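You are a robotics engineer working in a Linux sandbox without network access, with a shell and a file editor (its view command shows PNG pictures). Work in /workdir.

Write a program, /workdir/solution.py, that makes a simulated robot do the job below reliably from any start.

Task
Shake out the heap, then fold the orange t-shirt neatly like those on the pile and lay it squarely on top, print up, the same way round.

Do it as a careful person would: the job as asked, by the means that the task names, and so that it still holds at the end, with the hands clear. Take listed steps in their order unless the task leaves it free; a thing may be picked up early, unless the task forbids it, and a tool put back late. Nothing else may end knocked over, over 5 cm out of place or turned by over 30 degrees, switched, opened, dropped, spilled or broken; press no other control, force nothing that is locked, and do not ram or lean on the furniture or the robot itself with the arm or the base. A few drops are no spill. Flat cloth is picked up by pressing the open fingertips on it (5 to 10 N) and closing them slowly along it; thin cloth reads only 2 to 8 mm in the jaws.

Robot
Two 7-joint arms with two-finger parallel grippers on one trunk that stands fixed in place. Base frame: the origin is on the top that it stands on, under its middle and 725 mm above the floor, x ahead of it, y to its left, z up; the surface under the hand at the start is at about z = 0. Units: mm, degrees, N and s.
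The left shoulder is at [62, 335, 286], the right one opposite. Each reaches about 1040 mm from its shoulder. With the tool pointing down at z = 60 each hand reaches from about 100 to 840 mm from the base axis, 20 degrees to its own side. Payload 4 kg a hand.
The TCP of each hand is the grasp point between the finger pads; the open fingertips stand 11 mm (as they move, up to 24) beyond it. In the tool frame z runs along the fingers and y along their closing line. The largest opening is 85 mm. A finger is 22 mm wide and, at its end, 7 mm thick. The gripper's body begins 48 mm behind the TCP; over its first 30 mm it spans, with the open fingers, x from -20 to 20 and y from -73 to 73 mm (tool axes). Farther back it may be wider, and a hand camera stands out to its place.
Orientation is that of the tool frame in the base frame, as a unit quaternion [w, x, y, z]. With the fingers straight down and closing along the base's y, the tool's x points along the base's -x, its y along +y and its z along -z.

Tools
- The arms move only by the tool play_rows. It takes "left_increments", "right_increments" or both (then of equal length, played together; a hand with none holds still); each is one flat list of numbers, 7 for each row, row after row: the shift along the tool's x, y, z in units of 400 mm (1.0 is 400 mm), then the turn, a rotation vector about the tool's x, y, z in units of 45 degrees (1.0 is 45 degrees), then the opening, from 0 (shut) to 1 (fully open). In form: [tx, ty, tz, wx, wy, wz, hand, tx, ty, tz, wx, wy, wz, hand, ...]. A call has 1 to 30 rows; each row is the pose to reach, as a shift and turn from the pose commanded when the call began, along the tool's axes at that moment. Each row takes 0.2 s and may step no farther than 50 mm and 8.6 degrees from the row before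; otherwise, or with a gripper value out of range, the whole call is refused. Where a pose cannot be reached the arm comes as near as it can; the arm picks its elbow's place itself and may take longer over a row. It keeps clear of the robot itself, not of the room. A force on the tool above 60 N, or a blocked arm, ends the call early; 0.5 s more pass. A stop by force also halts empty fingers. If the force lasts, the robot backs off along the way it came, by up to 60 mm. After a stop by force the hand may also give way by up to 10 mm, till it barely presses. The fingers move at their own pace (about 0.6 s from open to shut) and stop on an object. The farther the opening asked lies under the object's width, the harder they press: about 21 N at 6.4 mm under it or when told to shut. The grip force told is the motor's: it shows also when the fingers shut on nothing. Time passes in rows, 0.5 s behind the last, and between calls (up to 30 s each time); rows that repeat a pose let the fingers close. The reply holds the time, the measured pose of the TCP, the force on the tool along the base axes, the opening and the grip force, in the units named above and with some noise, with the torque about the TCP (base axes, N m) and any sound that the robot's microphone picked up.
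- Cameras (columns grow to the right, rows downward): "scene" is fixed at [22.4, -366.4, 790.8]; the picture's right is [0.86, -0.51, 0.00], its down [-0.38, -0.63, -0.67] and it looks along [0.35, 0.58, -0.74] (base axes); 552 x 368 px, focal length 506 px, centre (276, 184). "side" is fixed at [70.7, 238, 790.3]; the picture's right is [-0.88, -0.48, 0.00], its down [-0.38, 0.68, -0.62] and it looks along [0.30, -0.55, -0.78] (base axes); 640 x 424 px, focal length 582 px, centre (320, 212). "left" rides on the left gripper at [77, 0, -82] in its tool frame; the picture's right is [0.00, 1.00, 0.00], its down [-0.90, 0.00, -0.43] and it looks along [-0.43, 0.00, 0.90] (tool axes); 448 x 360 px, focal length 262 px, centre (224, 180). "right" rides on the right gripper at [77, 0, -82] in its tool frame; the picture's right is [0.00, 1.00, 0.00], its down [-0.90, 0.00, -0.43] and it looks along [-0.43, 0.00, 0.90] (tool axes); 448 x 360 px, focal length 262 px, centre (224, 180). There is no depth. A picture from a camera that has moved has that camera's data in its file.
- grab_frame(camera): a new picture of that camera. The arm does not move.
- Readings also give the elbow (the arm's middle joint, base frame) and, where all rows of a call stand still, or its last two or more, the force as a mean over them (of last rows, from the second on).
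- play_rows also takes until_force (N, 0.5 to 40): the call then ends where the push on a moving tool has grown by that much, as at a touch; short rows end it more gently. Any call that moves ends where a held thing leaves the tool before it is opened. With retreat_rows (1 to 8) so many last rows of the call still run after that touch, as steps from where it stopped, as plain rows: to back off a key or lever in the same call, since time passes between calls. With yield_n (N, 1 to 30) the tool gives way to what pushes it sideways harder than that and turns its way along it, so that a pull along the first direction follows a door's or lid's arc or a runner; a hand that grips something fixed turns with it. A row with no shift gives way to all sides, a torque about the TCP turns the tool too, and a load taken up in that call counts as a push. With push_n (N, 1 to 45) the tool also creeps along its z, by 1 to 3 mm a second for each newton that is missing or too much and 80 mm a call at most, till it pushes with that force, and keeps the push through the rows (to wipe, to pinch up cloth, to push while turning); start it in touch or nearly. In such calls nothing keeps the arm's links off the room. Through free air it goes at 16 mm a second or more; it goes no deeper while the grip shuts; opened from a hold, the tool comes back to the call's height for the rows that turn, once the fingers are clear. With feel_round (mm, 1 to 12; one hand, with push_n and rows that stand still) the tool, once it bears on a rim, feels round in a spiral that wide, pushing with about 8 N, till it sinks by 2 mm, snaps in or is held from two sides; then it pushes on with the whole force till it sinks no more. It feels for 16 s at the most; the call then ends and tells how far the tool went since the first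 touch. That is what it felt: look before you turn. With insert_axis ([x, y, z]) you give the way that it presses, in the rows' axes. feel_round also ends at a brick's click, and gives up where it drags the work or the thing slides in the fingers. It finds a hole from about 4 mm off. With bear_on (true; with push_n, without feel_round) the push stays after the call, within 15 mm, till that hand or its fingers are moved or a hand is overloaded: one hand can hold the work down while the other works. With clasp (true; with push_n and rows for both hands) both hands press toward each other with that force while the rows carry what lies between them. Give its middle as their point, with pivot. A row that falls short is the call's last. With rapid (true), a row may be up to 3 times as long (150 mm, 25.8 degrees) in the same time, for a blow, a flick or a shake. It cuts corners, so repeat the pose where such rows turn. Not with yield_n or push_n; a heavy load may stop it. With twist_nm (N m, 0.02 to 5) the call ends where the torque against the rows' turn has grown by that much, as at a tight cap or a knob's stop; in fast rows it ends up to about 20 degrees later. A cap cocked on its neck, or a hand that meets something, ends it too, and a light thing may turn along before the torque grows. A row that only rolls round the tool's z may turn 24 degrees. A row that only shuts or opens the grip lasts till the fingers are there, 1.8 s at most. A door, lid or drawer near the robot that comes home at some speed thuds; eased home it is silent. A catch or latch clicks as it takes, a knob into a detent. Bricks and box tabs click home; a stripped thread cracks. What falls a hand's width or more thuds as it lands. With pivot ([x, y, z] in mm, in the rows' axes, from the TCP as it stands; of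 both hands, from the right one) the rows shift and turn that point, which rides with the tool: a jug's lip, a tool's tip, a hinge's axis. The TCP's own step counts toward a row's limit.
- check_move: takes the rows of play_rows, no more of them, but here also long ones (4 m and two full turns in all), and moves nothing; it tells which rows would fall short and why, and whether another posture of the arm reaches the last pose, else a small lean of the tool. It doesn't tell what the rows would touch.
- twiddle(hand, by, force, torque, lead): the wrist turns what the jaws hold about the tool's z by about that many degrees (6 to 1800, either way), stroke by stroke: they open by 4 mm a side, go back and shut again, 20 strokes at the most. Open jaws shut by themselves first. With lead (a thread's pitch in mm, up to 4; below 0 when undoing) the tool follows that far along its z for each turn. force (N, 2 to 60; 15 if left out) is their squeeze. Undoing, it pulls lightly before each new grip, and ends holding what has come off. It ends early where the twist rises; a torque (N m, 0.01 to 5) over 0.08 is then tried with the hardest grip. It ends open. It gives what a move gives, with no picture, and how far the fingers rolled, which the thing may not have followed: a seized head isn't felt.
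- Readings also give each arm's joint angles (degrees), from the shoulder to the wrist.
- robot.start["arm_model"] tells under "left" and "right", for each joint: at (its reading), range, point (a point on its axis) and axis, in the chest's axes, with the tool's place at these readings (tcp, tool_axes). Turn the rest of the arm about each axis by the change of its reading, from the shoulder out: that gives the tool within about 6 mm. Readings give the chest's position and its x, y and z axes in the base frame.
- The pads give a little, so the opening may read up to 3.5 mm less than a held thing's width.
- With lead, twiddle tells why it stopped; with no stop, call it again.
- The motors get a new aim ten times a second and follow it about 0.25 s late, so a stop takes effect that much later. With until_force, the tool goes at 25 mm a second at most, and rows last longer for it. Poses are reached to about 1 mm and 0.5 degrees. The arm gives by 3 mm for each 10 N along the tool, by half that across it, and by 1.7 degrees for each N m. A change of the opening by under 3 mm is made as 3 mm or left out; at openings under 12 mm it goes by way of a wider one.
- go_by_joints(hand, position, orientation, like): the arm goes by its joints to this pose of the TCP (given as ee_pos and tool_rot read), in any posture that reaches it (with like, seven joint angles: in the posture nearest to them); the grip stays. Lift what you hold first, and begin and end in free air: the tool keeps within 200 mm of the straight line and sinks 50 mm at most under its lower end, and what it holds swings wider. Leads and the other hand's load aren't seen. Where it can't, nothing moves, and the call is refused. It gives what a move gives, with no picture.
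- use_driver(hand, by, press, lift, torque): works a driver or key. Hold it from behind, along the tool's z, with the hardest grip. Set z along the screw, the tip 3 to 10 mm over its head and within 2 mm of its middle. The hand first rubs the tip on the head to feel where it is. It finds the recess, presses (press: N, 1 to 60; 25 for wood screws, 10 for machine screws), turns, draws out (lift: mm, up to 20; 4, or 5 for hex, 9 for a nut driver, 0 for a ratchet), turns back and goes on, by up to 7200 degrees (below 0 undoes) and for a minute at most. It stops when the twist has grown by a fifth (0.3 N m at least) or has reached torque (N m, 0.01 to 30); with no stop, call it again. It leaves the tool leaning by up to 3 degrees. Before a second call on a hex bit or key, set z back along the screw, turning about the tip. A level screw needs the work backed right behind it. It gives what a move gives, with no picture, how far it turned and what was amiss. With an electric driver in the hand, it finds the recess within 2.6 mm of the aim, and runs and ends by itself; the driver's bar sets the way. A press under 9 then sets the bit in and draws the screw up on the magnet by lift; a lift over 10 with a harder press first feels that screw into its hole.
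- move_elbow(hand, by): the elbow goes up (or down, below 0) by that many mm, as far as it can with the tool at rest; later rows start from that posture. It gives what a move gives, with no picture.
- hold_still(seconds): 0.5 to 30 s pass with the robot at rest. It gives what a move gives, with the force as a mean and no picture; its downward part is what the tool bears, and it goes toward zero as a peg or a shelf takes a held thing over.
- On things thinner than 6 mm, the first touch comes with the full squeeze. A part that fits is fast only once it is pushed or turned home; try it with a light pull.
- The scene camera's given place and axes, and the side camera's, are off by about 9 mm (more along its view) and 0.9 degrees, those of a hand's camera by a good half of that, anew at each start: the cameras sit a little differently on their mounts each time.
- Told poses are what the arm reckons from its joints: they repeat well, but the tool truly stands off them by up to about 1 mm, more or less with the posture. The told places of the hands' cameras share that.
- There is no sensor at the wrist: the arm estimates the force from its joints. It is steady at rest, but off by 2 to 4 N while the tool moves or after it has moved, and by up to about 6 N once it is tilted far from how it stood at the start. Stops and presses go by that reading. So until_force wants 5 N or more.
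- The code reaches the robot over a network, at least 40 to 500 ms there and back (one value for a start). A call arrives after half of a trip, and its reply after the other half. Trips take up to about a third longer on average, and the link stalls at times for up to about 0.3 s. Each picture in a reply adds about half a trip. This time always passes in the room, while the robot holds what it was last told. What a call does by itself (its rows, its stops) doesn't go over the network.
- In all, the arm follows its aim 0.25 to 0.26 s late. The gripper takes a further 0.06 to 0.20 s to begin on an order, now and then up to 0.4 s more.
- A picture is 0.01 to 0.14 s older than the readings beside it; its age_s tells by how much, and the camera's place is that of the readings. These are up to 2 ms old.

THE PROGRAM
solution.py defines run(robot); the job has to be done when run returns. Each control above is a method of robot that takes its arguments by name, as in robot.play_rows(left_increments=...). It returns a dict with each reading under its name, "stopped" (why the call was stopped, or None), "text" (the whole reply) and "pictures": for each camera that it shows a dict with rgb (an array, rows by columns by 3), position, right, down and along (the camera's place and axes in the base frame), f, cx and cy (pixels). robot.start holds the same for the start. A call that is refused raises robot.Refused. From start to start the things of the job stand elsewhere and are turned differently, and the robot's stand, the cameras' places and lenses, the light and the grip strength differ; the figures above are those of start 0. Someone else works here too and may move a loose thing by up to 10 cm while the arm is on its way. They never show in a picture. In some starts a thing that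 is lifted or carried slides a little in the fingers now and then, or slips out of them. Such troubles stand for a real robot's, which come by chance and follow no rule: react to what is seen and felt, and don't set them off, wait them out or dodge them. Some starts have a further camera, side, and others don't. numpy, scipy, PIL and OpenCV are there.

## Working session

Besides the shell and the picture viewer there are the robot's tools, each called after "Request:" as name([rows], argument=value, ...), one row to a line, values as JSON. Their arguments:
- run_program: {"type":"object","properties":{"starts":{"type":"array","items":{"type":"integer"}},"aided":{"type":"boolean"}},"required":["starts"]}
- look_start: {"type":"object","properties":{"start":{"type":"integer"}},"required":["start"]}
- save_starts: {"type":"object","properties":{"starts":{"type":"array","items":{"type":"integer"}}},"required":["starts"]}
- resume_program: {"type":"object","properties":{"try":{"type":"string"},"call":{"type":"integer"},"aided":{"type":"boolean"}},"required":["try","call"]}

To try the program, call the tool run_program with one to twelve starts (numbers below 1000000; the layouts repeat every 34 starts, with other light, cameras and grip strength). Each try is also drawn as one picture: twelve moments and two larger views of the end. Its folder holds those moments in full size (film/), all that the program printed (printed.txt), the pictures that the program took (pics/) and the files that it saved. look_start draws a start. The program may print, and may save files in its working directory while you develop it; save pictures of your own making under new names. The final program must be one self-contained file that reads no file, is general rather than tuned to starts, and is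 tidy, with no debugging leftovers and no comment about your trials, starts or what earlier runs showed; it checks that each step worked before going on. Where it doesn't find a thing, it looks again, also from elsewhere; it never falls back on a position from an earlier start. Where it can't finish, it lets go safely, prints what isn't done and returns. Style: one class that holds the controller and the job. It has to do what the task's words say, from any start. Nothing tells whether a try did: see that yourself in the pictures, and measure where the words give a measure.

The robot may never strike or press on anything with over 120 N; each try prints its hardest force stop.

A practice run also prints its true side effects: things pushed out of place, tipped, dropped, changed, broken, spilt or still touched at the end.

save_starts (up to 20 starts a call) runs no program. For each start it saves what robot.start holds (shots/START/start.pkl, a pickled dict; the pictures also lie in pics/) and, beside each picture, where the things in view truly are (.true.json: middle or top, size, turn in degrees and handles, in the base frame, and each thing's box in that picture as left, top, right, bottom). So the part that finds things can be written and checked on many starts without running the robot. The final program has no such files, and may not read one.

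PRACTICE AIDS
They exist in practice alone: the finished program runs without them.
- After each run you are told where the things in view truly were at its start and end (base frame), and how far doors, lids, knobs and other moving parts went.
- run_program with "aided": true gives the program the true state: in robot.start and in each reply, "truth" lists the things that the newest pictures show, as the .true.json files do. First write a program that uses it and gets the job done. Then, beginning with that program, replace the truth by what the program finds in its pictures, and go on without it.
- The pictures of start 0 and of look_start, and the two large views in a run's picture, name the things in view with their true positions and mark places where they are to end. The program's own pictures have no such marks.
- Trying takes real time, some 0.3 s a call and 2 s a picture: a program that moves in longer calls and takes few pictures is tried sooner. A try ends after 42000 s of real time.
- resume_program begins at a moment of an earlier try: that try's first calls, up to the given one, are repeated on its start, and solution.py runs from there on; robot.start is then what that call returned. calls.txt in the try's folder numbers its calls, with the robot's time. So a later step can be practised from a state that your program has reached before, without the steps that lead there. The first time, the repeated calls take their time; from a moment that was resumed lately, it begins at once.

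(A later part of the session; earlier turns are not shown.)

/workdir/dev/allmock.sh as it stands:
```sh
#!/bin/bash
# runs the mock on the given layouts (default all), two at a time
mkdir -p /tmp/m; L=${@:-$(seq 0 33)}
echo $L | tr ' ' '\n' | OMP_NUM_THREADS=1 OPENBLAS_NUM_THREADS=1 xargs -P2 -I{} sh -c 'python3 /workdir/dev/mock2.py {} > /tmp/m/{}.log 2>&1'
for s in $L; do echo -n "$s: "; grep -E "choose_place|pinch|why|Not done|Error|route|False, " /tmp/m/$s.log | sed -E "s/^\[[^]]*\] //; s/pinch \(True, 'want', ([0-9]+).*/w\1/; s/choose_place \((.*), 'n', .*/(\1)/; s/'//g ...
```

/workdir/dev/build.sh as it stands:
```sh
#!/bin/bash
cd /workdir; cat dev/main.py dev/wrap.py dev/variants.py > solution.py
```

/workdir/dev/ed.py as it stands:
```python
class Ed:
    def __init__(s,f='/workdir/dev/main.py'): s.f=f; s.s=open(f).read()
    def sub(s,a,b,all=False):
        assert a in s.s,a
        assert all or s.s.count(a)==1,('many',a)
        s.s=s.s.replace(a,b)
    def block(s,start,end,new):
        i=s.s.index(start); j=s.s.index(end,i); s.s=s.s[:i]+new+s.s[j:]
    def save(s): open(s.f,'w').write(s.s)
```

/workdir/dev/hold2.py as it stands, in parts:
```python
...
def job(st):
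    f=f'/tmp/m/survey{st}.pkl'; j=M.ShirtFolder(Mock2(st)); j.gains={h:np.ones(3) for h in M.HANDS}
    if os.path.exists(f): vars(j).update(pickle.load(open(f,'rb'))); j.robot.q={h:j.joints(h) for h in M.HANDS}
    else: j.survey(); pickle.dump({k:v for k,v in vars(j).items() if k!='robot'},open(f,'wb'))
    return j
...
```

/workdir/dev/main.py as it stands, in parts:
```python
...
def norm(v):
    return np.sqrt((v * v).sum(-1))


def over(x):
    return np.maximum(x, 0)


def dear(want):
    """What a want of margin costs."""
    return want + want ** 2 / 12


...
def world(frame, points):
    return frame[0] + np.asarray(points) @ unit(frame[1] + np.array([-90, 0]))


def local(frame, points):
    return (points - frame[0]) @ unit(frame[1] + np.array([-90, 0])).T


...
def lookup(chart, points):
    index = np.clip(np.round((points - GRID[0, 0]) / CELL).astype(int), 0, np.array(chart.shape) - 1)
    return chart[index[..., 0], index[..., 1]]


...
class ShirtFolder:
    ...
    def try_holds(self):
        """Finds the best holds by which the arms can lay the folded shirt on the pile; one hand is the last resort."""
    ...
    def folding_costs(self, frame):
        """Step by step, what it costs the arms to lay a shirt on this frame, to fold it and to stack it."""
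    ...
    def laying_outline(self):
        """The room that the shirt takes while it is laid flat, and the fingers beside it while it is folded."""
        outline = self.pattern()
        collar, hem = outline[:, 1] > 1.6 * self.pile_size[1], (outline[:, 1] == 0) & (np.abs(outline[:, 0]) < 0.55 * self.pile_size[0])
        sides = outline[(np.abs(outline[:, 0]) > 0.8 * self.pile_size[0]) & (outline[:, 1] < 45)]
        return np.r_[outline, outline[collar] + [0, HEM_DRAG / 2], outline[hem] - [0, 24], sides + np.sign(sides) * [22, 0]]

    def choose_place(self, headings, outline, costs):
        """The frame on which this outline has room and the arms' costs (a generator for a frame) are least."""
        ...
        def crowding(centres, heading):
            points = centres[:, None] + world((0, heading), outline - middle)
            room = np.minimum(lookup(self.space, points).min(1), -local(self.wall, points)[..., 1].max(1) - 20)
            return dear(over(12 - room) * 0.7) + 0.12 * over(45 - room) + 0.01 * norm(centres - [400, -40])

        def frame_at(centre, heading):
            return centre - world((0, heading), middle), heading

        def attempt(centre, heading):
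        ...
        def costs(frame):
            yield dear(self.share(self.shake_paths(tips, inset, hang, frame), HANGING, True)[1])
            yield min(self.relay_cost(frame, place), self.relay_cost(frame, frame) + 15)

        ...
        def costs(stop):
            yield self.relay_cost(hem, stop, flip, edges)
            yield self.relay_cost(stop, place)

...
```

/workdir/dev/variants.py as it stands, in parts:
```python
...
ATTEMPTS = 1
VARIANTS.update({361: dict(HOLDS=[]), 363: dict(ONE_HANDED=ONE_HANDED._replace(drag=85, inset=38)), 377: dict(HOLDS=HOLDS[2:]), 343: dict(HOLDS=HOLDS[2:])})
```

```bash
cd /workdir/dev; cat > pl2.py <<'E'
from hold2 import *
import cv2
st=int(sys.argv[1]); j=job(st); j.try_holds(); print([(h.margin,round(h.cost)) for h in j.usable_holds])
out=j.laying_outline(); mid=out.mean(0)
def crowd(c,h):
    pts=c[:,None]+world((0,h),out-mid); room=np.minimum(M.lookup(j.space,pts).min(1),-local(j.wall,pts)[...,1].max(1)-20)
    return M.dear(M.over(12-room)*0.7)+0.12*M.over(45-room)+0.01*norm(c-[400,-40]),room
C=np.array(list(M.product(range(40,400,10),range(-300,300,10))),float)
im=cv2.cvtColor(np.clip(128+j.space*2,0,255).astype('u1'),cv2.COLOR_GRAY2BGR); im[j.space<0]=(60,0,0)
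for h in range(0,360,15):
    p,room=crowd(C,h)
    for _ in range(2):
        k=p.argmin()
        if p[k]<130:
            f=(C[k]-world((0,h),mid),h); t=time.time(); cs=[round(c) for c in j.folding_costs(f)]
            print(h,C[k],'crowd',round(p[k]),'room',round(room[k]),cs,'sum',round(p[k]+sum(cs)),flush=True)
        p[norm(C-C[k])<90]=1e9
cv2.imwrite(f'/tmp/m/sp{st}.png',im[::-1,::-1])
E
(export OMP_NUM_THREADS=1 OPENBLAS_NUM_THREADS=1; python3 pl2.py 23 > /tmp/h0.txt 2>&1 & python3 pl2.py 21 > /tmp/h1.txt 2>&1; wait); cat /tmp/h0.txt /tmp/h1.txt; grep -hE "choose_place|pinch|lies_flat" ../runs/016_start157/log.txt ../runs/016_start159/log.txt | cut -c1-200
```

```text
[(None, 130)]
0 [230. 270.] crowd 30 room -4 [1281, 1182, 34, 145, 281] sum 2953
0 [160.   0.] crowd 33 room -6 [400, 99, 37, 83, 18] sum 670
15 [170. -20.] crowd 39 room -8 [91, 144, 26, 246, 148] sum 694
15 [90. 30.] crowd 42 room -9 [4621, 95, 0, 8, 33] sum 4799
30 [ 230. -150.] crowd 32 room -5 [2344, 0, 301, 397, 1442] sum 4516
30 [170.  30.] crowd 33 room -6 [287, 249, 28, 321, 162] sum 1080
45 [ 220. -170.] crowd 29 room -4 [2060, 78, 317, 53, 237] sum 2774
45 [160.  70.] crowd 38 room -8 [1123, 65, 69, 334, 254] sum 1883
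60 [ 110. -110.] crowd 34 room -6 [2546, 194, 129, 238, 136] sum 3277
60 [100.  50.] crowd 38 room -7 [1188, 0, 29, 107, 152] sum 1514
75 [80. 80.] crowd 34 room -6 [496, 0, 38, 72, 319] sum 959
75 [ 120. -100.] crowd 42 room -9 [2615, 319, 126, 151, 157] sum 3410
90 [210. 100.] crowd 32 room -5 [904, 65, 533, 3, 337] sum 1874
90 [60. 30.] crowd 33 room -5 [241, 15, 13, 143, 111] sum 556
105 [180. 120.] crowd 29 room -4 [443, 10, 222, 2, 106] sum 812
105 [150. 230.] crowd 30 room -4 [2350, 56, 222, 222, 253] sum 3133
120 [120. 230.] crowd 19 room 2 [1512, 7, 208, 28, 258] sum 2032
120 [140.  40.] crowd 26 room -2 [44, 316, 141, 47, 55] sum 629
135 [100. 210.] crowd 19 room 2 [824, 4, 84, 192, 258] sum 1381
135 [70. 20.] crowd 33 room -5 [50, 220, 236, 192, 303] sum 1034
150 [ 70. 250.] crowd 29 room -2 [1051, 136, 183, 208, 213] sum 1820
150 [ 90. -60.] crowd 33 room -5 [167, 67, 146, 141, 231] sum 785
165 [100. -30.] crowd 30 room -4 [204, 110, 222, 128, 144] sum 838
165 [ 90. 260.] crowd 34 room -5 [940, 249, 289, 214, 258] sum 1984
180 [110. 260.] crowd 35 room -6 [730, 164, 1200, 367, 309] sum 2805
180 [110. -10.] crowd 38 room -8 [188, 160, 194, 382, 310] sum 1272
195 [120. 280.] crowd 31 room -4 [665, 164, 1850, 405, 453] sum 3568
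195 [90. 80.] crowd 34 room -6 [253, 66, 79, 211, 222] sum 865
210 [90. 60.] crowd 30 room -4 [194, 209, 71, 268, 226] sum 998
210 [ 80. 260.] crowd 34 room -5 [482, 36, 438, 191, 293] sum 1474
225 [ 100. -210.] crowd 19 room 2 [399, 23, 15, 129, 235] sum 820
225 [110.  50.] crowd 37 room -7 [0, 120, 47, 258, 258] sum 720
240 [ 130. -230.] crowd 17 room 4 [353, 11, 10, 10, 158] sum 559
240 [140. -40.] crowd 27 room -2 [0, 222, 352, 150, 222] sum 973
255 [ 160. -240.] crowd 19 room 2 [72, 2, 61, 256, 197] sum 607
255 [ 180. -120.] crowd 27 room -2 [0, 280, 9, 40, 211] sum 567
270 [130. 240.] crowd 30 room -4 [530, 214, 39, 2437, 2255] sum 5505
270 [200. -60.] crowd 32 room -5 [0, 418, 3, 45, 226] sum 724
285 [180. 190.] crowd 28 room -2 [219, 453, 1, 446, 800] sum 1947
285 [ 80. -70.] crowd 47 room -11 [230, 10, 0, 184, 87] sum 558
300 [210. 220.] crowd 28 room -3 [336, 399, 7, 266, 178] sum 1214
300 [ 40. -80.] crowd 35 room -6 [430, 0, 1, 21, 34] sum 521
315 [190. 210.] crowd 33 room -5 [406, 338, 124, 64, 308] sum 1273
315 [60. 30.] crowd 33 room -5 [24, 179, 5, 62, 218] sum 521
330 [180. 190.] crowd 33 room -5 [206, 314, 0, 188, 828] sum 1569
330 [170. -20.] crowd 33 room -6 [37, 78, 102, 246, 132] sum 628
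345 [210. 230.] crowd 30 room -4 [592, 954, 0, 145, 333] sum 2054
345 [ 110. -260.] crowd 33 room -5 [1528, 96, 300, 219, 265] sum 2441
[(11, 60), (20, 67), (None, 130)]
0 [ 230. -270.] crowd 27 room -2 [3070, 26, 922, 143, 229] sum 4417
0 [230. 250.] crowd 33 room -5 [892, 534, 123, 258, 258] sum 2098
15 [ 210. -230.] crowd 29 room -4 [3082, 0, 947, 138, 171] sum 4367
15 [180. 290.] crowd 34 room -5 [1254, 297, 165, 203, 136] sum 2089
30 [280. 200.] crowd 19 room 2 [2688, 10, 13, 76, 204] sum 3010
30 [ 210. -250.] crowd 29 room -4 [4403, 0, 1505, 82, 88] sum 6107
45 [260. -50.] crowd 15 room 4 [2260, 6, 58, 241, 222] sum 2802
45 [ 180. -220.] crowd 18 room 2 [3070, 218, 325, 115, 79] sum 3825
60 [250. -30.] crowd 7 room 10 [2835, 0, 87, 8, 116] sum 3053
60 [ 210. -230.] crowd 32 room -5 [1080, 1, 154, 297, 199] sum 1763
75 [240.   0.] crowd 6 room 11 [2944, 9, 453, 92, 59] sum 3563
75 [250.  90.] crowd 20 room 1 [4596, 13, 453, 2, 74] sum 5158
90 [230.  70.] crowd 5 room 20 [3076, 29, 453, 16, 53] sum 3632
90 [230. 290.] crowd 15 room 5 [3460, 232, 453, 6, 434] sum 4600
105 [220. 110.] crowd 8 room 11 [2784, 20, 222, 105, 146] sum 3285
105 [ 230. -140.] crowd 17 room 2 [76, 0, 222, 1011, 818] sum 2144
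120 [150.  30.] crowd 18 room 2 [77, 335, 50, 35, 88] sum 603
120 [130. 230.] crowd 30 room -4 [1707, 3, 7, 0, 94] sum 1841
135 [130.  70.] crowd 15 room 5 [89, 222, 21, 90, 258] sum 695
135 [150. 250.] crowd 19 room 2 [1120, 8, 70, 26, 222] sum 1465
150 [160. 270.] crowd 28 room -2 [825, 29, 342, 191, 258] sum 1673
150 [ 70. 250.] crowd 29 room -2 [609, 134, 497, 161, 114] sum 1544
165 [ 160. -210.] crowd 27 room -2 [87, 582, 3, 218, 601] sum 1518
165 [150. 230.] crowd 30 room -4 [539, 206, 365, 231, 273] sum 1644
180 [110. 260.] crowd 31 room -4 [743, 154, 1130, 196, 146] sum 2400
180 [ 170. -270.] crowd 34 room -6 [249, 1420, 38, 166, 234] sum 2141
195 [160. 200.] crowd 19 room 2 [138, 8, 554, 335, 530] sum 1584
195 [ 170. -280.] crowd 33 room -5 [413, 1700, 56, 100, 169] sum 2471
210 [ 160. -280.] crowd 21 room 1 [435, 316, 51, 15, 69] sum 907
210 [ 80. 260.] crowd 35 room -6 [887, 9, 238, 186, 161] sum 1516
225 [130. -80.] crowd 12 room 7 [70, 9, 284, 55, 229] sum 659
225 [ 140. -260.] crowd 19 room 2 [487, 37, 28, 9, 122] sum 702
240 [150. -40.] crowd 14 room 5 [70, 20, 386, 42, 165] sum 697
240 [ 120. -240.] crowd 19 room 2 [417, 19, 31, 15, 77] sum 578
255 [ 220. -130.] crowd 6 room 13 [70, 222, 12, 127, 186] sum 623
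255 [240. 110.] crowd 24 room -1 [71, 345, 0, 338, 331] sum 1109
270 [230. -90.] crowd 5 room 20 [70, 178, 68, 43, 59] sum 423
270 [ 230. -300.] crowd 19 room 2 [71, 178, 142, 8, 444] sum 862
285 [240. -50.] crowd 6 room 11 [70, 453, 15, 2, 47] sum 593
285 [ 250. -140.] crowd 28 room -4 [71, 453, 99, 2, 67] sum 720
300 [250.   0.] crowd 7 room 10 [70, 243, 15, 2, 124] sum 461
300 [210. 220.] crowd 33 room -5 [484, 333, 0, 221, 225] sum 1296
315 [270.  30.] crowd 18 room 2 [91, 222, 5, 124, 268] sum 728
315 [ 270. -230.] crowd 18 room 2 [70, 222, 2, 17, 129] sum 458
330 [ 280. -220.] crowd 18 room 2 [112, 23, 8, 70, 299] sum 530
330 [150. 280.] crowd 28 room -2 [1330, 1369, 2, 146, 118] sum 2993
345 [210. 220.] crowd 33 room -5 [251, 887, 0, 192, 258] sum 1621
345 [ 170. -300.] crowd 33 room -5 [4519, 89, 316, 115, 135] sum 5207
[ 461  58.0] choose_place ([154, -135], 253, 'room', -24, [20, 7, 0, 9, 11], 'n', 0)
[ 675 102.5] choose_place ([225, -227], 194, 'room', 20, [1, 5], 'n', 0)
[ 794 142.0] pinch (False, 'want', 0, None, {'l': ([191, -288], 'l8p1', 26), 'r': ([369, -463], 'l-8p1', 28)}, 33)
[ 890 148.7] choose_place ([221, -231], 192, 'room', 14, [0, 4], 'n', 0)
[ 994 188.4] pinch (False, 'want', 0, None, {'l': ([194, -289], 'l7p0', 27), 'r': ([368, -465], 'l-4p0', 28)}, 41)
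[1079 194.7] choose_place ([224, -218], 195, 'room', 12, [1, 3], 'n', 0)
[1540 237.7] pinch (True, 'want', 1, [(6.5, 30), (4.3, 28)], {'l': ([193, -289], 'l6p1', 37), 'r': ([368, -464], 'l-11p1', 17)}, 49)
[4001 326.3] pinch (True, 'want', 5, [(2.5, 28), (1.9, 27)], {'r': ([356, -306], 'l-6p32', 22), 'l': ([301, -32], 'l-3p16', 30)}, 71)
[4900 360.9] choose_place ([231, -67], 270, 'room', 15, [5, 60], 'n', 0)
[5677 416.3] pinch (True, 'want', 1, [(1.9, 28), (2.8, 27)], {'r': ([362, 72], 'l-1p2', 19), 'l': ([100, 154], 'l-3p21', 20)}, 90)
[6242 437.7] choose_place ([253, -19], 268, 'room', 2, [13, 261], 'n', 0)
[6445 487.7] pinch (True, 'want', 7, [(3.1, 27), (2.5, 27)], {'l': ([368, 188], 'l-1p9', 27), 'r': ([97, 182], 'l-3p11', 20)}, 102)
[6997 516.9] choose_place ([262, -64], 291, 'room', -18, [35, 14], 'n', 0)
[7126 564.5] pinch (True, 'want', 16, [(3.1, 27), (2.5, 27)], {'l': ([399, 230], 'l-6p14', 20), 'r': ([124, 238], 'l-1p10', 23)}, 117)
[7580 623.1] pinch (True, 'want', 6, [(3.1, 28), (3.7, 26)], {'r': ([294, 225], 'l-3p0', 19), 'l': ([43, 123], 'l-0p14', 14)}, 130)
[8443 649.1] lies_flat True
[8819 661.2] pinch (True, 'want', 0, [(1.6, 27), (1.6, 28)], {'l': ([377, 42], 'l-1p35', 16), 'r': ([359, -253], 'l-3p11', 24)}, 141)
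[10071 705.4] pinch (True, 'want', 0, [(1.9, 28), (1.6, 29)], {'l': ([63, 125], 'l-2p9', 30), 'r': ([-60, -151], 'l-4p7', 34)}, 153)
[10916 754.3] pinch (True, 'want', 0, [(4.0, 28), (6.5, 27)], {'l': ([309, 86], 'l-6p2', 15), 'r': ([169, 134], 'l-0p7', 25)}, 169)
[11245 804.1] pinch (True, 'want', 0, [(85.2, 360), (7.8, 33)], {'r': ([176, -72], 'l-10p0', 25)}, 186)
[ 607  66.7] choose_place ([135, -134], 609, 'room', -22, [20, 42, 0, 8, 175], 'n', 0)
[ 903 108.0] choose_place ([177, -1], 189, 'room', 12, [3, 32], 'n', 0)
[1013 150.9] pinch (False, 'want', 1, None, {'l': ([91, -141], 'l-0p0', 35), 'r': ([274, -302], 'l-22p2', 37)}, 28)
[1195 155.3] choose_place ([212, -184], 180, 'room', 10, [18, 26], 'n', 0)
[1774 204.1] pinch (True, 'want', 7, [(7.1, 28), (4.4, 27)], {'l': ([87, -143], 'l-12p2', 46), 'r': ([276, -288], 'l-13p1', 37)}, 35)
[4109 306.2] pinch (True, 'want', 14, [(2.7, 28), (4.4, 28)], {'r': ([313, -317], 'l-1p16', 24), 'l': ([336, -44], 'l-2p20', 25)}, 59)
[4749 338.4] lies_flat True
[4923 355.2] pinch (True, 'want', 6, [(2.7, 27), (3.6, 26)], {'l': ([367, 14], 'l-1p35', 21), 'r': ([337, -291], 'l-3p0', 19)}, 72)
[5583 409.6] pinch (True, 'want', 0, [(2.7, 27), (2.1, 26)], {'l': ([73, 131], 'l-1p11', 20), 'r': ([-113, -126], 'l-3p1', 36)}, 85)
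[5938 465.5] pinch (True, 'want', 8, [(3.1, 29), (2.7, 27)], {'l': ([306, 73], 'l-5p8', 11), 'r': ([170, 127], 'l-4p13', 21)}, 100)
[6365 534.6] pinch (True, 'want', 0, [(85.3, 360), (4.4, 30)], {'r': ([154, -76], 'l-10p0', 26)}, 119)
```

```bash
cd /workdir/dev; cp main.py main_025a.py; cat > /tmp/e.py <<'E'
import sys; sys.path.insert(0,'/workdir/dev')
from ed import Ed
e=Ed()
e.block('        def attempt(centre, heading):','        centres = np.array(list(product(range(130','''        def attempt(centre, heading, limit):
            total = crowding(centre[None], heading)[0]
            steps = costs(frame_at(centre, heading))
            while total < limit:
                cost = next(steps, None)
                if cost is None:
                    return total, centre, heading
                total += cost
            return np.inf, centre, heading

''')
e.block('        for k in range(len(seeds) + 240):','            if tried[0][0] < 3','''        # The best seeds wander downhill, each for itself; as time goes on, ever fewer of them do.
        for k in range(len(seeds) + PLACE_STEPS):
            if k < len(seeds):
                tried.append(attempt(*seeds[k][1:], tried[11][0] if k > 11 else np.inf))
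            else:
                n = int(12 * self.random.random() ** 1.5 * over(1 - 1.2 * (k - len(seeds)) / PLACE_STEPS))
                total, centre, heading = tried[n]
                stride = np.interp(total, (30, 500), (11, 28))
                moved = attempt(centre + self.random.normal(0, stride, 2), heading + self.random.normal(0, stride / 2.6), total)
                tried[n] = min(tried[n], moved, key=lambda item: item[0])
            tried.sort(key=lambda item: item[0])
''')
e.sub('ATTEMPTS = 3\n','ATTEMPTS, PLACE_STEPS = 3, 600\n')
e.save()
E
python3 /tmp/e.py; cat > pl3.py <<'E'
from hold2 import *
import importlib
for a in sys.argv[2:]:
    st,seed=(list(map(int,a.split(':')))+[0])[:2]
    j=job(st); j.__class__=importlib.import_module(sys.argv[1]).ShirtFolder; j.random=np.random.default_rng(seed); j.try_holds()
    out=j.laying_outline(); t=time.time(); f=j.choose_place(j.pile[1]+np.arange(90,271,15),out,j.folding_costs)
    print(sys.argv[1],a,world(f,out.mean(0)).round(),round(f[1]%360),'room',round(M.lookup(j.space,world(f,out)).min()),round(-local(j.wall,world(f,out))[:,1].max()-20),[round(c) for c in j.folding_costs(f)],f'{time.time()-t:.0f}s',flush=True)
E
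(export OMP_NUM_THREADS=1 OPENBLAS_NUM_THREADS=1; timeout 570 python3 pl3.py main 23 > /tmp/h0.txt 2>&1 & timeout 570 python3 pl3.py main 21 > /tmp/h1.txt 2>&1; wait); cat /tmp/h0.txt /tmp/h1.txt
```

```text
main 23 [  95. -106.] 251 room -21 76 [0, 1, 8, 1, 50] 550s
```

```bash
cd /workdir/dev; sed -i 's/377: dict(HOLDS=HOLDS\[2:\]), //' variants.py; ./build.sh; tail -3 ../solution.py; cp ../solution.py solution_025_devbuild.py; cp main.py main_025.py; timeout 400 ./allmock.sh 345 348 2>&1 | cut -c1-400; (export OMP_NUM_THREADS=1 OPENBLAS_NUM_THREADS=1; nohup nice -n 19 sh -c 'for s in 21 0 2 8 11 25 32 1 15 22 13 6 17; do python3 pl3.py main_025 $s; python3 pl3.py main_025a $s; done' > /tmp/pl3.txt 2>&1 &)
```

```text
if os.environ.get('V'): VARIANTS['all'] = eval('dict(' + os.environ['V'] + ')')
ATTEMPTS = 1
VARIANTS.update({361: dict(HOLDS=[]), 363: dict(ONE_HANDED=ONE_HANDED._replace(drag=85, inset=38)), 343: dict(HOLDS=HOLDS[2:])})
345: ([404,303],466,room,32,[0,0,2,0,1]) ([430,150],150,room,45,[0,0]) w0 w0 w0 w0 w0 w0 [  86 297.5]
348: ([242,-147],239,room,16,[0,0,0,1,2]) ([355,-90],150,room,53,[0,1]) w0 w0 w0 R[l,l,r],22 w0 w0 w0 R[l,r,l],21 [ 117 293.1]
```

Request:
run_program(starts=[327,329,361,363,343,377,341,345,351,348,349,330], aided=true)

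```text
start 327: the simulator could not run this start; take another

start 329: the simulator could not run this start; take another

start 361: the program ran to its end; ended at 546 s after 178 calls; force stops 0; side effects: none; picture: runs/025_start361/film.png
truly, at the start (base frame, mm): orange t-shirt middle [281.0, -370.0, 32.0], its own corners (two of the hem, then the upper outer ends) [[205.0, -392.0, 1.0], [274.0, -368.0, 1.0], [351.0, -456.0, 1.0], [211.0, -307.0, 1.0]], the middle of its top edge [368.0, -374.0, 5.0], 21% lying open; checked duster middle [215.0, -627.0, 21.0], its own corners [[192.0, -643.0, 1.0], [242.0, -540.0, 1.0], [242.0, -586.0, 44.0], [130.0, -737.0, 1.0]], 21% lying open
truly, at the end (base frame, mm): orange t-shirt middle [-70.0, -655.0, 67.0], its own corners (two of the hem, then the upper outer ends) [[13.0, -561.0, 44.0], [18.0, -734.0, 30.0], [50.0, -637.0, 44.0], [-54.0, -647.0, 63.0]], the middle of its top edge [-10.0, -619.0, 56.0], 28% lying open; folded orange t-shirt middle [-87.0, -649.0, 37.0], turned -74.0 degrees; folded orange t-shirt middle [-84.0, -642.0, 16.0], turned -77.0 degrees; shirt board middle [-84.0, -643.0, 3.0], turned -75.0 degrees
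truly, parts that move: third window handle turns from 0 (shut) to 90 (open) degrees: 0 at the start, 0 to 0 on the way, 0 at the end; third window sash turns from 0 (shut) to 80 (open) degrees: 0 at the start, 0 to 0 on the way, 0 at the end
Not done: the shirt isn't neatly on the pile, because its folds don't stay

start 363: the simulator could not run this start; take another

start 343: the program ran to its end; ended at 365 s after 157 calls; force stops 0; side effects: none; picture: runs/025_start343/film.png
truly, at the start (base frame, mm): orange t-shirt middle [412.0, -300.0, 32.0], its own corners (two of the hem, then the upper outer ends) [[333.0, -293.0, 1.0], [406.0, -295.0, 1.0], [447.0, -405.0, 1.0], [369.0, -216.0, 1.0]], the middle of its top edge [492.0, -335.0, 5.0], 20% lying open; checked duster middle [415.0, -577.0, 21.0], its own corners [[392.0, -593.0, 1.0], [442.0, -490.0, 1.0], [441.0, -536.0, 44.0], [330.0, -687.0, 1.0]], 21% lying open; folded orange t-shirt middle [109.0, -512.0, 37.0], turned -92.0 degrees; folded orange t-shirt middle [115.0, -506.0, 16.0], turned -95.0 degrees; shirt board middle [115.0, -508.0, 3.0], turned -94.0 degrees
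truly, at the end (base frame, mm): orange t-shirt middle [123.0, -514.0, 60.0], its own corners (two of the hem, then the upper outer ends) [[210.0, -474.0, 56.0], [217.0, -586.0, 50.0], [187.0, -497.0, 69.0], [140.0, -531.0, 59.0]], the middle of its top edge [226.0, -526.0, 42.0], 28% lying open; folded orange t-shirt middle [107.0, -512.0, 37.0], turned -92.0 degrees; folded orange t-shirt middle [115.0, -506.0, 16.0], turned -95.0 degrees; shirt board middle [115.0, -508.0, 3.0], turned -94.0 degrees
Not done: the shirt isn't neatly on the pile, because its folds don't stay

start 377: the program ran to its end; ended at 331 s after 130 calls; force stops 0; side effects: none; picture: runs/025_start377/film.png
truly, at the start (base frame, mm): orange t-shirt middle [412.0, -300.0, 32.0], its own corners (two of the hem, then the upper outer ends) [[333.0, -293.0, 1.0], [406.0, -296.0, 1.0], [447.0, -405.0, 1.0], [369.0, -216.0, 1.0]], the middle of its top edge [492.0, -335.0, 5.0], 20% lying open; checked duster middle [415.0, -577.0, 21.0], its own corners [[391.0, -593.0, 1.0], [442.0, -490.0, 1.0], [441.0, -536.0, 44.0], [329.0, -687.0, 1.0]], 21% lying open; folded orange t-shirt middle [109.0, -512.0, 37.0], turned -92.0 degrees; folded orange t-shirt middle [115.0, -506.0, 16.0], turned -95.0 degrees; shirt board middle [115.0, -508.0, 3.0], turned -94.0 degrees
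truly, at the end (base frame, mm): orange t-shirt middle [343.0, 0.0, 8.0], its own corners (two of the hem, then the upper outer ends) [[528.0, -114.0, 20.0], [503.0, -152.0, 15.0], [227.0, 59.0, 13.0], [276.0, 97.0, 10.0]], the middle of its top edge [195.0, 122.0, 5.0], 50% lying open
Not done: the shirt isn't neatly on the pile, because its folds don't stay

start 341: the program ran to its end; ended at 514 s after 197 calls; force stops 0; side effects: none; picture: runs/025_start341/film.png
truly, at the start (base frame, mm): orange t-shirt middle [447.0, -297.0, 32.0], its own corners (two of the hem, then the upper outer ends) [[368.0, -305.0, 1.0], [440.0, -294.0, 1.0], [500.0, -394.0, 1.0], [389.0, -223.0, 1.0]], the middle of its top edge [531.0, -317.0, 5.0], 21% lying open; checked duster middle [415.0, -577.0, 21.0], its own corners [[392.0, -593.0, 1.0], [442.0, -490.0, 1.0], [441.0, -536.0, 44.0], [330.0, -687.0, 1.0]], 21% lying open; folded orange t-shirt middle [151.0, -534.0, 37.0], turned -94.0 degrees; folded orange t-shirt middle [157.0, -528.0, 16.0], turned -96.0 degrees; shirt board middle [157.0, -530.0, 3.0], turned -95.0 degrees
truly, at the end (base frame, mm): orange t-shirt middle [135.0, -537.0, 60.0], its own corners (two of the hem, then the upper outer ends) [[238.0, -481.0, 52.0], [199.0, -605.0, 54.0], [178.0, -510.0, 64.0], [158.0, -508.0, 59.0]], the middle of its top edge [255.0, -555.0, 49.0], 29% lying open; folded orange t-shirt middle [151.0, -537.0, 37.0], turned -94.0 degrees; folded orange t-shirt middle [157.0, -530.0, 16.0], turned -97.0 degrees; shirt board middle [157.0, -530.0, 3.0], turned -95.0 degrees; checked duster middle [415.0, -577.0, 21.0], its own corners [[392.0, -593.0, 1.0], [442.0, -490.0, 1.0],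 [441.0, -536.0, 44.0], [330.0, -687.0, 1.0]], 21% lying open

start 345: the program ran to its end; ended at 348 s after 136 calls; force stops 0; side effects: none; picture: runs/025_start345/film.png
truly, at the start (base frame, mm): orange t-shirt middle [463.0, 46.0, 32.0], its own corners (two of the hem, then the upper outer ends) [[388.0, 71.0, 1.0], [458.0, 51.0, 1.0], [472.0, -64.0, 1.0], [441.0, 137.0, 1.0]], the middle of its top edge [533.0, -7.0, 5.0], 20% lying open; checked duster middle [465.0, -227.0, 21.0], its own corners [[441.0, -243.0, 1.0], [492.0, -140.0, 1.0], [491.0, -186.0, 44.0], [379.0, -337.0, 1.0]], 21% lying open; folded orange t-shirt middle [222.0, -163.0, 37.0], turned -92.0 degrees; folded orange t-shirt middle [228.0, -157.0, 16.0], turned -95.0 degrees; shirt board middle [227.0, -159.0, 3.0], turned -93.0 degrees
truly, at the end (base frame, mm): orange t-shirt middle [205.0, -164.0, 61.0], its own corners (two of the hem, then the upper outer ends) [[303.0, -110.0, 57.0], [287.0, -209.0, 55.0], [228.0, -143.0, 73.0], [238.0, -194.0, 66.0]], the middle of its top edge [319.0, -161.0, 49.0], 28% lying open; folded orange t-shirt middle [221.0, -163.0, 37.0], turned -92.0 degrees; folded orange t-shirt middle [227.0, -157.0, 16.0], turned -95.0 degrees; shirt board middle [227.0, -159.0, 3.0], turned -93.0 degrees; checked duster middle [465.0, -227.0, 21.0], its own corners [[441.0, -243.0, 1.0], [492.0, -140.0, 1.0], [491.0, -186.0, 44.0], [379.0, -337.0, 1.0]], 21% lying open

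start 351: the program ran to its end; ended at 332 s after 142 calls; force stops 0; side effects: none; picture: runs/025_start351/film.png
truly, at the start (base frame, mm): orange t-shirt middle [432.0, 7.0, 32.0], its own corners (two of the hem, then the upper outer ends) [[406.0, -68.0, 1.0], [426.0, 2.0, 1.0], [542.0, 16.0, 1.0], [340.0, -16.0, 1.0]], the middle of its top edge [484.0, 76.0, 5.0], 21% lying open; checked duster middle [595.0, -221.0, 21.0], its own corners [[590.0, -249.0, 1.0], [553.0, -140.0, 1.0], [585.0, -173.0, 44.0], [612.0, -359.0, 1.0]], 21% lying open; folded orange t-shirt middle [366.0, -450.0, 37.0], turned -19.0 degrees; folded orange t-shirt middle [362.0, -443.0, 16.0], turned -21.0 degrees; shirt board middle [364.0, -444.0, 3.0], turned -20.0 degrees
truly, at the end (base frame, mm): orange t-shirt middle [355.0, -465.0, 59.0], its own corners (two of the hem, then the upper outer ends) [[326.0, -348.0, 58.0], [418.0, -383.0, 55.0], [331.0, -412.0, 66.0], [404.0, -439.0, 57.0]], the middle of its top edge [387.0, -362.0, 49.0], 28% lying open; folded orange t-shirt middle [368.0, -451.0, 37.0], turned -19.0 degrees; folded orange t-shirt middle [363.0, -443.0, 16.0], turned -21.0 degrees; shirt board middle [364.0, -444.0, 3.0], turned -20.0 degrees

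start 348: the program ran to its end; ended at 353 s after 150 calls; force stops 0; side effects: none; picture: runs/025_start348/film.png
truly, at the start (base frame, mm): orange t-shirt middle [366.0, -97.0, 32.0], its own corners (two of the hem, then the upper outer ends) [[304.0, -145.0, 1.0], [359.0, -98.0, 1.0], [463.0, -150.0, 1.0], [277.0, -65.0, 1.0]], the middle of its top edge [448.0, -68.0, 5.0], 21% lying open; folded orange t-shirt middle [381.0, -508.0, 37.0], turned -33.0 degrees; checked duster middle [560.0, -327.0, 21.0], its own corners [[555.0, -355.0, 1.0], [518.0, -246.0, 1.0], [550.0, -279.0, 44.0], [577.0, -465.0, 1.0]], 21% lying open; folded orange t-shirt middle [379.0, -500.0, 16.0], turned -36.0 degrees; shirt board middle [380.0, -501.0, 3.0], turned -34.0 degrees
truly, at the end (base frame, mm): orange t-shirt middle [368.0, -527.0, 60.0], its own corners (two of the hem, then the upper outer ends) [[381.0, -401.0, 55.0], [440.0, -471.0, 62.0], [374.0, -512.0, 59.0], [410.0, -546.0, 62.0]], the middle of its top edge [431.0, -443.0, 52.0], 28% lying open; folded orange t-shirt middle [382.0, -509.0, 37.0], turned -33.0 degrees; folded orange t-shirt middle [380.0, -500.0, 16.0], turned -36.0 degrees; shirt board middle [380.0, -501.0, 3.0], turned -34.0 degrees; checked duster middle [560.0, -327.0, 21.0], its own corners [[555.0, -355.0, 1.0], [518.0, -247.0, 1.0], [550.0, -279.0, 44.0], [577.0, -465.0, 1.0]], 21% lying open

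start 349: the program ran to its end; ended at 305 s after 128 calls; force stops 0; side effects: none; picture: runs/025_start349/film.png
truly, at the start (base frame, mm): orange t-shirt middle [382.0, -112.0, 32.0], its own corners (two of the hem, then the upper outer ends) [[355.0, -186.0, 1.0], [376.0, -116.0, 1.0], [492.0, -105.0, 1.0], [290.0, -132.0, 1.0]], the middle of its top edge [436.0, -44.0, 5.0], 20% lying open; folded orange t-shirt middle [325.0, -566.0, 37.0], turned -66.0 degrees; folded orange t-shirt middle [328.0, -558.0, 16.0], turned -69.0 degrees; checked duster middle [560.0, -327.0, 21.0], its own corners [[555.0, -355.0, 1.0], [518.0, -246.0, 1.0], [550.0, -279.0, 44.0], [577.0, -465.0, 1.0]], 21% lying open; shirt board middle [328.0, -560.0, 3.0], turned -68.0 degrees
truly, at the end (base frame, mm): orange t-shirt middle [316.0, -568.0, 61.0], its own corners (two of the hem, then the upper outer ends) [[387.0, -489.0, 54.0], [432.0, -584.0, 60.0], [358.0, -532.0, 65.0], [328.0, -520.0, 74.0]], the middle of its top edge [415.0, -528.0, 49.0], 27% lying open; folded orange t-shirt middle [325.0, -567.0, 37.0], turned -66.0 degrees; folded orange t-shirt middle [328.0, -559.0, 16.0], turned -69.0 degrees; shirt board middle [328.0, -560.0, 3.0], turned -68.0 degrees

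start 330: the program ran to its end; ended at 370 s after 139 calls; force stops 0; side effects: none; picture: runs/025_start330/film.png
truly, at the start (base frame, mm): orange t-shirt middle [362.0, -20.0, 32.0], its own corners (two of the hem, then the upper outer ends) [[294.0, -60.0, 1.0], [354.0, -20.0, 1.0], [451.0, -85.0, 1.0], [278.0, 23.0, 1.0]], the middle of its top edge [447.0, -2.0, 5.0], 20% lying open; checked duster middle [560.0, -256.0, 21.0], its own corners [[555.0, -284.0, 1.0], [518.0, -175.0, 1.0], [550.0, -208.0, 44.0], [577.0, -394.0, 1.0]], 21% lying open; folded orange t-shirt middle [309.0, -433.0, 37.0], turned -42.0 degrees; folded orange t-shirt middle [309.0, -425.0, 16.0], turned -45.0 degrees; shirt board middle [310.0, -426.0, 3.0], turned -43.0 degrees
truly, at the end (base frame, mm): orange t-shirt middle [300.0, -439.0, 59.0], its own corners (two of the hem, then the upper outer ends) [[314.0, -329.0, 56.0], [408.0, -400.0, 53.0], [315.0, -380.0, 63.0], [356.0, -431.0, 55.0]], the middle of its top edge [375.0, -355.0, 49.0], 29% lying open; folded orange t-shirt middle [309.0, -433.0, 37.0], turned -42.0 degrees; folded orange t-shirt middle [308.0, -425.0, 16.0], turned -45.0 degrees; shirt board middle [310.0, -426.0, 3.0], turned -43.0 degrees
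```

```bash
cd /workdir; cat /tmp/pl3.txt; ls runs | grep 025; for s in 327 329 363; do echo == $s; ls runs/025_start$s 2>/dev/null | head -20; tail -8 runs/025_start$s/log.txt 2>/dev/null | cut -c1-220; done; cmp solution.py dev/solution_025_devbuild.py && echo devbuild
```

```text
main_025 21 [ 161. -122.] 253 room -20 70 [90, 5, 1, 12, 7] 2171s
main_025a 21 [173. -81.] 259 room -26 81 [90, 6, 2, 2, 54] 420s
main_025 0 [282.  -9.] 302 room 25 48 [0, 0, 1, 4, 1] 133s
main_025a 0 [228. -18.] 166 room -6 35 [0, 0, 0, 0, 0] 102s
main_025 2 [277. -25.] 300 room 14 63 [1, 0, 1, 8, 1] 104s
main_025a 2 [310. -22.] 302 room 27 45 [0, 2, 1, 5, 2] 97s
main_025 8 [ 250. -147.] 209 room 12 52 [0, 0, 1, 0, 10] 185s
main_025a 8 [ 348. -139.] 331 room 2 52 [7, 0, 0, 1, 3] 178s
main_025 11 [265.   0.] 177 room 27 27 [1, 0, 1, 0, 0] 37s
main_025a 11 [280.  15.] 162 room 30 36 [0, 0, 0, 0, 0] 15s
main_025 25 [246. -41.] 171 room 12 31 [0, 0, 2, 0, 0] 68s
main_025a 25 [256. -31.] 167 room 11 25 [0, 0, 1, 0, 0] 45s
main_025 32 [271. -17.] 303 room 11 70 [1, 0, 2, 2, 2] 142s
main_025a 32 [206. -40.] 168 room -23 65 [1, 19, 0, 1, 0] 100s
main_025 1 [383. -26.] 268 room 98 74 [10, 2, 0, 1, 0] 101s
main_025a 1 [353. -47.] 265 room 90 108 [11, 0, 0, 0, 0] 91s
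main_025 15 [400. -45.] 259 room 120 103 [2, 0, 0, 0, 0] 4s
main_025a 15 [400. -45.] 259 room 120 103 [2, 0, 0, 0, 0] 4s
main_025 22 [310. -60.] 223 room 45 48 [1, 0, 0, 2, 1] 32s
main_025a 22 [313. -30.] 238 room 41 71 [0, 0, 0, 1, 0] 43s
main_025 13 [370. -45.] 238 room 75 53 [2, 0, 0, 0, 0] 20s
main_025a 13 [370. -45.] 238 room 75 53 [0, 0, 0, 2, 0] 7s
main_025 6 [340. -75.] 165 room 59 50 [0, 0, 0, 0, 0] 8s
main_025a 6 [340. -75.] 165 room 59 50 [0, 0, 0, 0, 0] 8s
main_025 17 [ 325. -105.] 248 room 65 54 [0, 0, 0, 1, 1] 16s
main_025a 17 [310. -30.] 158 room 65 57 [2, 0, 0, 0, 0] 13s
025_start327
025_start329
025_start330
025_start341
025_start343
025_start345
025_start348
025_start349
025_start351
025_start361
025_start363
025_start377
== 327
log.txt
pics
printed.txt
solution.py
space327.png
[  45  46.3] swing ('right', True, 4)
[  49  52.0] play ["stopped in row 20 (right hand): the force on the tool changed by as much as was asked; the commanded pose now lies on the row's line, as far along as "]
[  50  53.2] feel_pile 49
[  52  56.4] swing ('left', True, 14)
[  53  56.4] study_pile ([[-94, -651], 16], [186, 222], 49, 'T', ([-88.0, -649.0, 37.0], 16.0))
[  53  56.4] survey ('wall', 486, 0)
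[  60  56.4] try_holds [(11, 0, 56), (20, 0, 67), (None, 0, 130)]
[2178  56.4] choose_place ([145, -126], 248, 'room', -12, [74, 13, 0, 2, 4], 'n', 0)
== 329
log.txt
pics
printed.txt
solution.py
space329.png
[  49  52.9] play ["stopped in row 21 (right hand): the force on the tool changed by as much as was asked; the commanded pose now lies on the row's line, as far along as "]
[  50  54.3] feel_pile 45
[  52  58.0] swing ('left', True, 21)
[  54  60.0] swing ('right', True, 1)
[  54  60.0] study_pile ([[-74, -527], 0], [190, 230], 45, 'T', ([-75.0, -529.0, 37.0], 1.0))
[  54  60.0] survey ('wall', 449, 0)
[ 117  60.0] try_holds [(None, 0, 130)]
[1989  60.0] choose_place ([99, -106], 247, 'room', -27, [0, 2, 8, 2, 36], 'n', 0)
== 363
log.txt
pics
printed.txt
solution.py
space363.png
[  39  48.0] play ["stopped in row 20 (right hand): the force on the tool changed by as much as was asked; the commanded pose now lies on the row's line, as far along as "]
[  40  49.7] feel_pile 49
[  42  52.9] swing ('left', True, 7)
[  43  54.9] swing ('right', True, 1)
[  44  54.9] study_pile ([[-71, -532], 360], [185, 226], 49, 'T', ([-75.0, -529.0, 37.0], 1.0))
[  44  54.9] survey ('wall', 451, 0)
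[ 104  54.9] try_holds [(None, 0, 130)]
[2041  54.9] choose_place ([106, -105], 610, 'room', -17, [0, 2, 2, 5, 57], 'n', 0)
devbuild
```

```bash
cd /workdir; for s in 361 343 377 341 345 351 348 349 330; do echo == $s; grep -E "try_holds|top |stroke|tilts|lies_neatly|LOST|False,|is_oblong|fold_side False|plan_carry|play" runs/025_start$s/log.txt | cut -c1-260; done
```

```text
== 361
[  45  47.6] play ["stopped in row 20 (right hand): the force on the tool changed by as much as was asked; the commanded pose now lies on the row's line, as far along as "]
[  48  50.8] try_holds [(None, 0, 130)]
[3534 302.6] play ['the right upper arm leant on something, up to 4 N']
[3595 309.8] plan_carry (0, None, 0, 'size', [179, 224])
[4547 428.8] play ['right hand out of reach, approached as far as the arm can: row 8 (row 8: joint 4 at its end (1 is at the shoulder); short by 1.0 mm and 0.0 degrees)']
[4966 504.9] plan_carry (0, None, 0, 'size', [241, 226])
[5096 521.8] tilts -7 {'r': (-30, -1)}
[5096 521.8] tilts -3 {'r': (26, 0)}
[5213 545.5] top 0 None ('neck', [-8, 85], 'own', [[-57, 124], [110, 79], [27, 138], [6, 35]], 99.0) [-1, 3]
== 343
[  27  29.3] play ["stopped in row 19 (right hand): the force on the tool changed by as much as was asked; the commanded pose now lies on the row's line, as far along as "]
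[  34  33.3] try_holds [(20, 100, 60), (None, 0, 130)]
[ 840 189.6] plan_carry (0, 20, 100, 'size', [181, 231])
[1499 302.6] plan_carry (1, 20, 100, 'size', [189, 221])
[1556 316.5] tilts -7 {'r': (10, 0), 'l': (8, -31)}
[1556 316.5] tilts -3 {'r': (20, 4), 'l': (-37, -22)}
[1771 336.9] top 0 ('err', [8, 11], 'along', 117, 'turn', -2, 'ext', [-98, -106], [102, 173], 'off', 56) ('neck', [8, 185], 'own', [[-49, 143], [66, 160], [-18, 147], [17, 111]], 81.0) [0, 2]
[1873 348.8] pinch (False, 'want', 0, [(85.3, 360), (3.2, 77)], {'r': ([90, -512], 'l-8p15', 25)}, 107)
[2036 364.7] top 1 ('err', [6, 6], 'along', 28, 'turn', -2, 'ext', [-98, -109], [117, 133], 'off', 21) ('neck', [10, 120], 'own', [[-42, 102], [70, 113], [-18, 80], [17, 34]], 80.0) [0, 0]
[2036 364.7] lies_neatly False
== 377
[  36  35.7] play ["stopped in row 19 (right hand): the force on the tool changed by as much as was asked; the commanded pose now lies on the row's line, as far along as "]
[  68  39.7] try_holds [(20, 100, 57), (11, 0, 119), (None, 0, 130)]
[ 914 199.8] plan_carry (0, 20, 100, 'size', [179, 223])
[1279 252.6] pinch (False, 'want', 38, None, {'r': ([473, -205], 'l-6p11', 29), 'l': ([563, -95], 'l-6p12', 17)}, 75)
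[1319 265.2] pinch (False, 'want', 39, None, {'r': ([473, -205], 'l-7p2', 26), 'l': ([560, -96], 'l-5p8', 17)}, 77)
[1361 277.4] pinch (False, 'want', 42, None, {'r': ([471, -204], 'l-5p16', 20), 'l': ([560, -96], 'l-6p9', 25)}, 79)
[1414 309.4] swing ('right', False, 86)
[1420 316.4] swing ('right', False, 86)
[1427 324.4] pinch (False, 'want', 22, None, {'l': ([471, -204], 'l-4p2', 2), 'r': ([560, -96], 'l-6p1', 5)}, 89)
== 341
[  34  40.4] play ["stopped in row 21 (right hand): the force on the tool changed by as much as was asked; the commanded pose now lies on the row's line, as far along as "]
[  96  46.5] try_holds [(20, 0, 64), (11, 0, 102), (None, 0, 130)]
[1712 213.7] plan_carry (8, 20, 0, 'size', [184, 233])
[2389 329.8] pinch (False, 'want', 11, [(0.0, 27), (2.9, 28)], {'l': ([424, -181], 'l-0p28', 22), 'r': ([539, -76], 'l-6p12', 6)}, 87)
[2638 401.7] plan_carry (5, 20, 0, 'size', [198, 220])
[2740 424.2] tilts -7 {'r': (10, 19), 'l': (10, -26)}
[2740 424.2] tilts -3 {'r': (20, 0), 'l': (-45, -23)}
[3085 453.1] top 0 ('err', [-31, -32], 'along', 2, 'turn', 6, 'ext', [-119, -127], [89, 109], 'off', 20) ('neck', [-33, 92], 'own', [[-84, 67], [25, 51], [-56, 11], [-53, -5]], 92.0) [0, 2]
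[3205 464.1] stroke (21, 35)
[3210 468.7] top 1 ('err', [-3, -8], 'along', 10, 'turn', -2, 'ext', [-100, -124], [102, 115], 'off', 5) ('neck', [3, 99], 'own', [[-63, 75], [54, 51], [-33, 20], [-33, 2]], 87.0) [1, 2]
[3317 478.6] stroke (46, 16)
[3322 483.2] top 2 ('err', [7, 2], 'along', 12, 'turn', -5, 'ext', [-95, -126], [108, 117], 'off', 9) ('neck', [17, 102], 'own', [[-55, 80], [65, 51], [-25, 24], [-26, 6]], 87.0) [3, 2]
[3433 494.9] stroke (-51, -15)
[3437 498.3] top 3 ('err', [-6, -8], 'along', 13, 'turn', 0, 'ext', [-100, -122], [105, 122], 'off', 7) ('neck', [2, 105], 'own', [[-67, 84], [58, 54], [-34, 26], [-32, 6]], 87.0) [2, 2]
[3547 508.9] stroke (46, 16)
[3552 513.2] top 4 ('err', [6, 2], 'along', 15, 'turn', -4, 'ext', [-95, -124], [110, 122], 'off', 12) ('neck', [16, 107], 'own', [[-57, 86], [69, 53], [-25, 28], [-27, 8]], 87.0) [3, 2]
[3552 513.2] lies_neatly True
== 345
[  41  42.7] play ["stopped in row 20 (right hand): the force on the tool changed by as much as was asked; the commanded pose now lies on the row's line, as far along as "]
[  57  49.8] try_holds [(20, 0, 18), (11, 0, 37), (None, 0, 130)]
[1149 206.0] plan_carry (0, 20, 0, 'size', [179, 228])
[1624 304.5] plan_carry (0, 20, 0, 'size', [184, 227])
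[1700 321.3] tilts -7 {'r': (-25, 15), 'l': (10, -2)}
[1700 321.3] tilts -3 {'r': (-28, 0), 'l': (-6, -11)}
[2036 347.5] top 0 ('err', [-5, -2], 'along', 4, 'turn', 1, 'ext', [-101, -122], [94, 108], 'off', 6) ('neck', [-3, 99], 'own', [[-54, 83], [45, 67], [-21, 8], [30, 18]], 83.0) [-1, 1]
[2036 347.5] lies_neatly True
== 351
[  30  32.5] play ["stopped in row 22 (right hand): the force on the tool changed by as much as was asked; the commanded pose now lies on the row's line, as far along as "]
[  57  36.4] try_holds [(20, 0, 22), (11, 0, 39), (None, 0, 130)]
[1064 189.9] plan_carry (1, 20, 0, 'size', [181, 228])
[1514 287.6] plan_carry (4, 20, 0, 'size', [198, 222])
[1579 302.9] tilts -7 {'r': (-2, 8), 'l': (-19, -1)}
[1579 302.9] tilts -3 {'r': (21, -4), 'l': (-26, -10)}
[1826 320.0] top 0 ('err', [-15, -9], 'along', -7, 'turn', 5, 'ext', [-113, -122], [87, 106], 'off', 17) ('neck', [-20, 90], 'own', [[-78, 82], [19, 81], [-51, 24], [28, 24]], 81.0) [1, 1]
[1977 330.1] stroke (42, 17)
[1981 332.0] top 1 ('err', [-2, -2], 'along', -3, 'turn', 6, 'ext', [-105, -118], [93, 109], 'off', 8) ('neck', [-7, 92], 'own', [[-70, 86], [29, 82], [-45, 27], [33, 25]], 82.0) [3, 2]
[1981 332.0] lies_neatly True
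== 348
[  34  33.1] play ["stopped in row 21 (right hand): the force on the tool changed by as much as was asked; the commanded pose now lies on the row's line, as far along as "]
[  40  37.6] try_holds [(20, 0, 23), (11, 0, 42), (None, 0, 130)]
[1638 204.6] plan_carry (0, 20, 0, 'size', [178, 221])
[2412 314.1] plan_carry (1, 20, 0, 'size', [200, 243])
[2638 327.4] tilts -7 {'r': (10, 0), 'l': (-46, -13)}
[2638 327.4] tilts -3 {'r': (20, 1), 'l': (-26, -19)}
[2880 342.3] top 0 ('err', [-10, -8], 'along', -11, 'turn', -3, 'ext', [-101, -122], [96, 101], 'off', 9) ('neck', [-6, 83], 'own', [[-61, 92], [17, 62], [-7, -7], [43, -13]], 84.0) [-1, 2]
[2993 351.2] stroke (44, 16)
[2995 353.1] top 1 ('err', [3, 0], 'along', -8, 'turn', -1, 'ext', [-99, -121], [105, 103], 'off', 11) ('neck', [5, 84], 'own', [[-60, 91], [28, 66], [-4, -5], [45, -13]], 87.0) [1, 2]
[2995 353.1] lies_neatly True
== 349
[  26  28.1] play ["stopped in row 22 (right hand): the force on the tool changed by as much as was asked; the commanded pose now lies on the row's line, as far along as "]
[  44  32.8] try_holds [(20, 0, 17), (11, 0, 36), (None, 0, 130)]
[1415 173.3] plan_carry (0, 20, 0, 'size', [180, 225])
[1982 272.8] plan_carry (0, 20, 0, 'size', [184, 221])
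[2097 284.7] tilts -7 {'r': (9, 0), 'l': (11, -33)}
[2097 284.7] tilts -3 {'r': (20, 0), 'l': (-11, -28)}
[2385 305.1] top 0 ('err', [-5, -3], 'along', 7, 'turn', 0, 'ext', [-97, -110], [102, 111], 'off', 7) ('neck', [2, 98], 'own', [[-45, 88], [60, 91], [-17, 44], [-40, 22]], 83.0) [1, 0]
[2385 305.1] lies_neatly True
== 330
[  27  30.6] play ["stopped in row 22 (right hand): the force on the tool changed by as much as was asked; the commanded pose now lies on the row's line, as far along as "]
[  53  35.1] try_holds [(20, 0, 17), (11, 0, 39), (None, 0, 130)]
[1376 203.8] plan_carry (0, 20, 0, 'size', [179, 226])
[1832 327.2] plan_carry (0, 20, 0, 'size', [195, 229])
[1944 343.9] tilts -7 {'r': (18, 10), 'l': (-15, -7)}
[1944 343.9] tilts -3 {'r': (19, 1), 'l': (-19, -6)}
[2279 369.4] top 0 ('err', [0, 4], 'along', 6, 'turn', 1, 'ext', [-102, -117], [102, 117], 'off', 6) ('neck', [-2, 104], 'own', [[-64, 82], [53, 94], [-29, 45], [36, 35]], 81.0) [3, 2]
[2280 369.4] lies_neatly True
```

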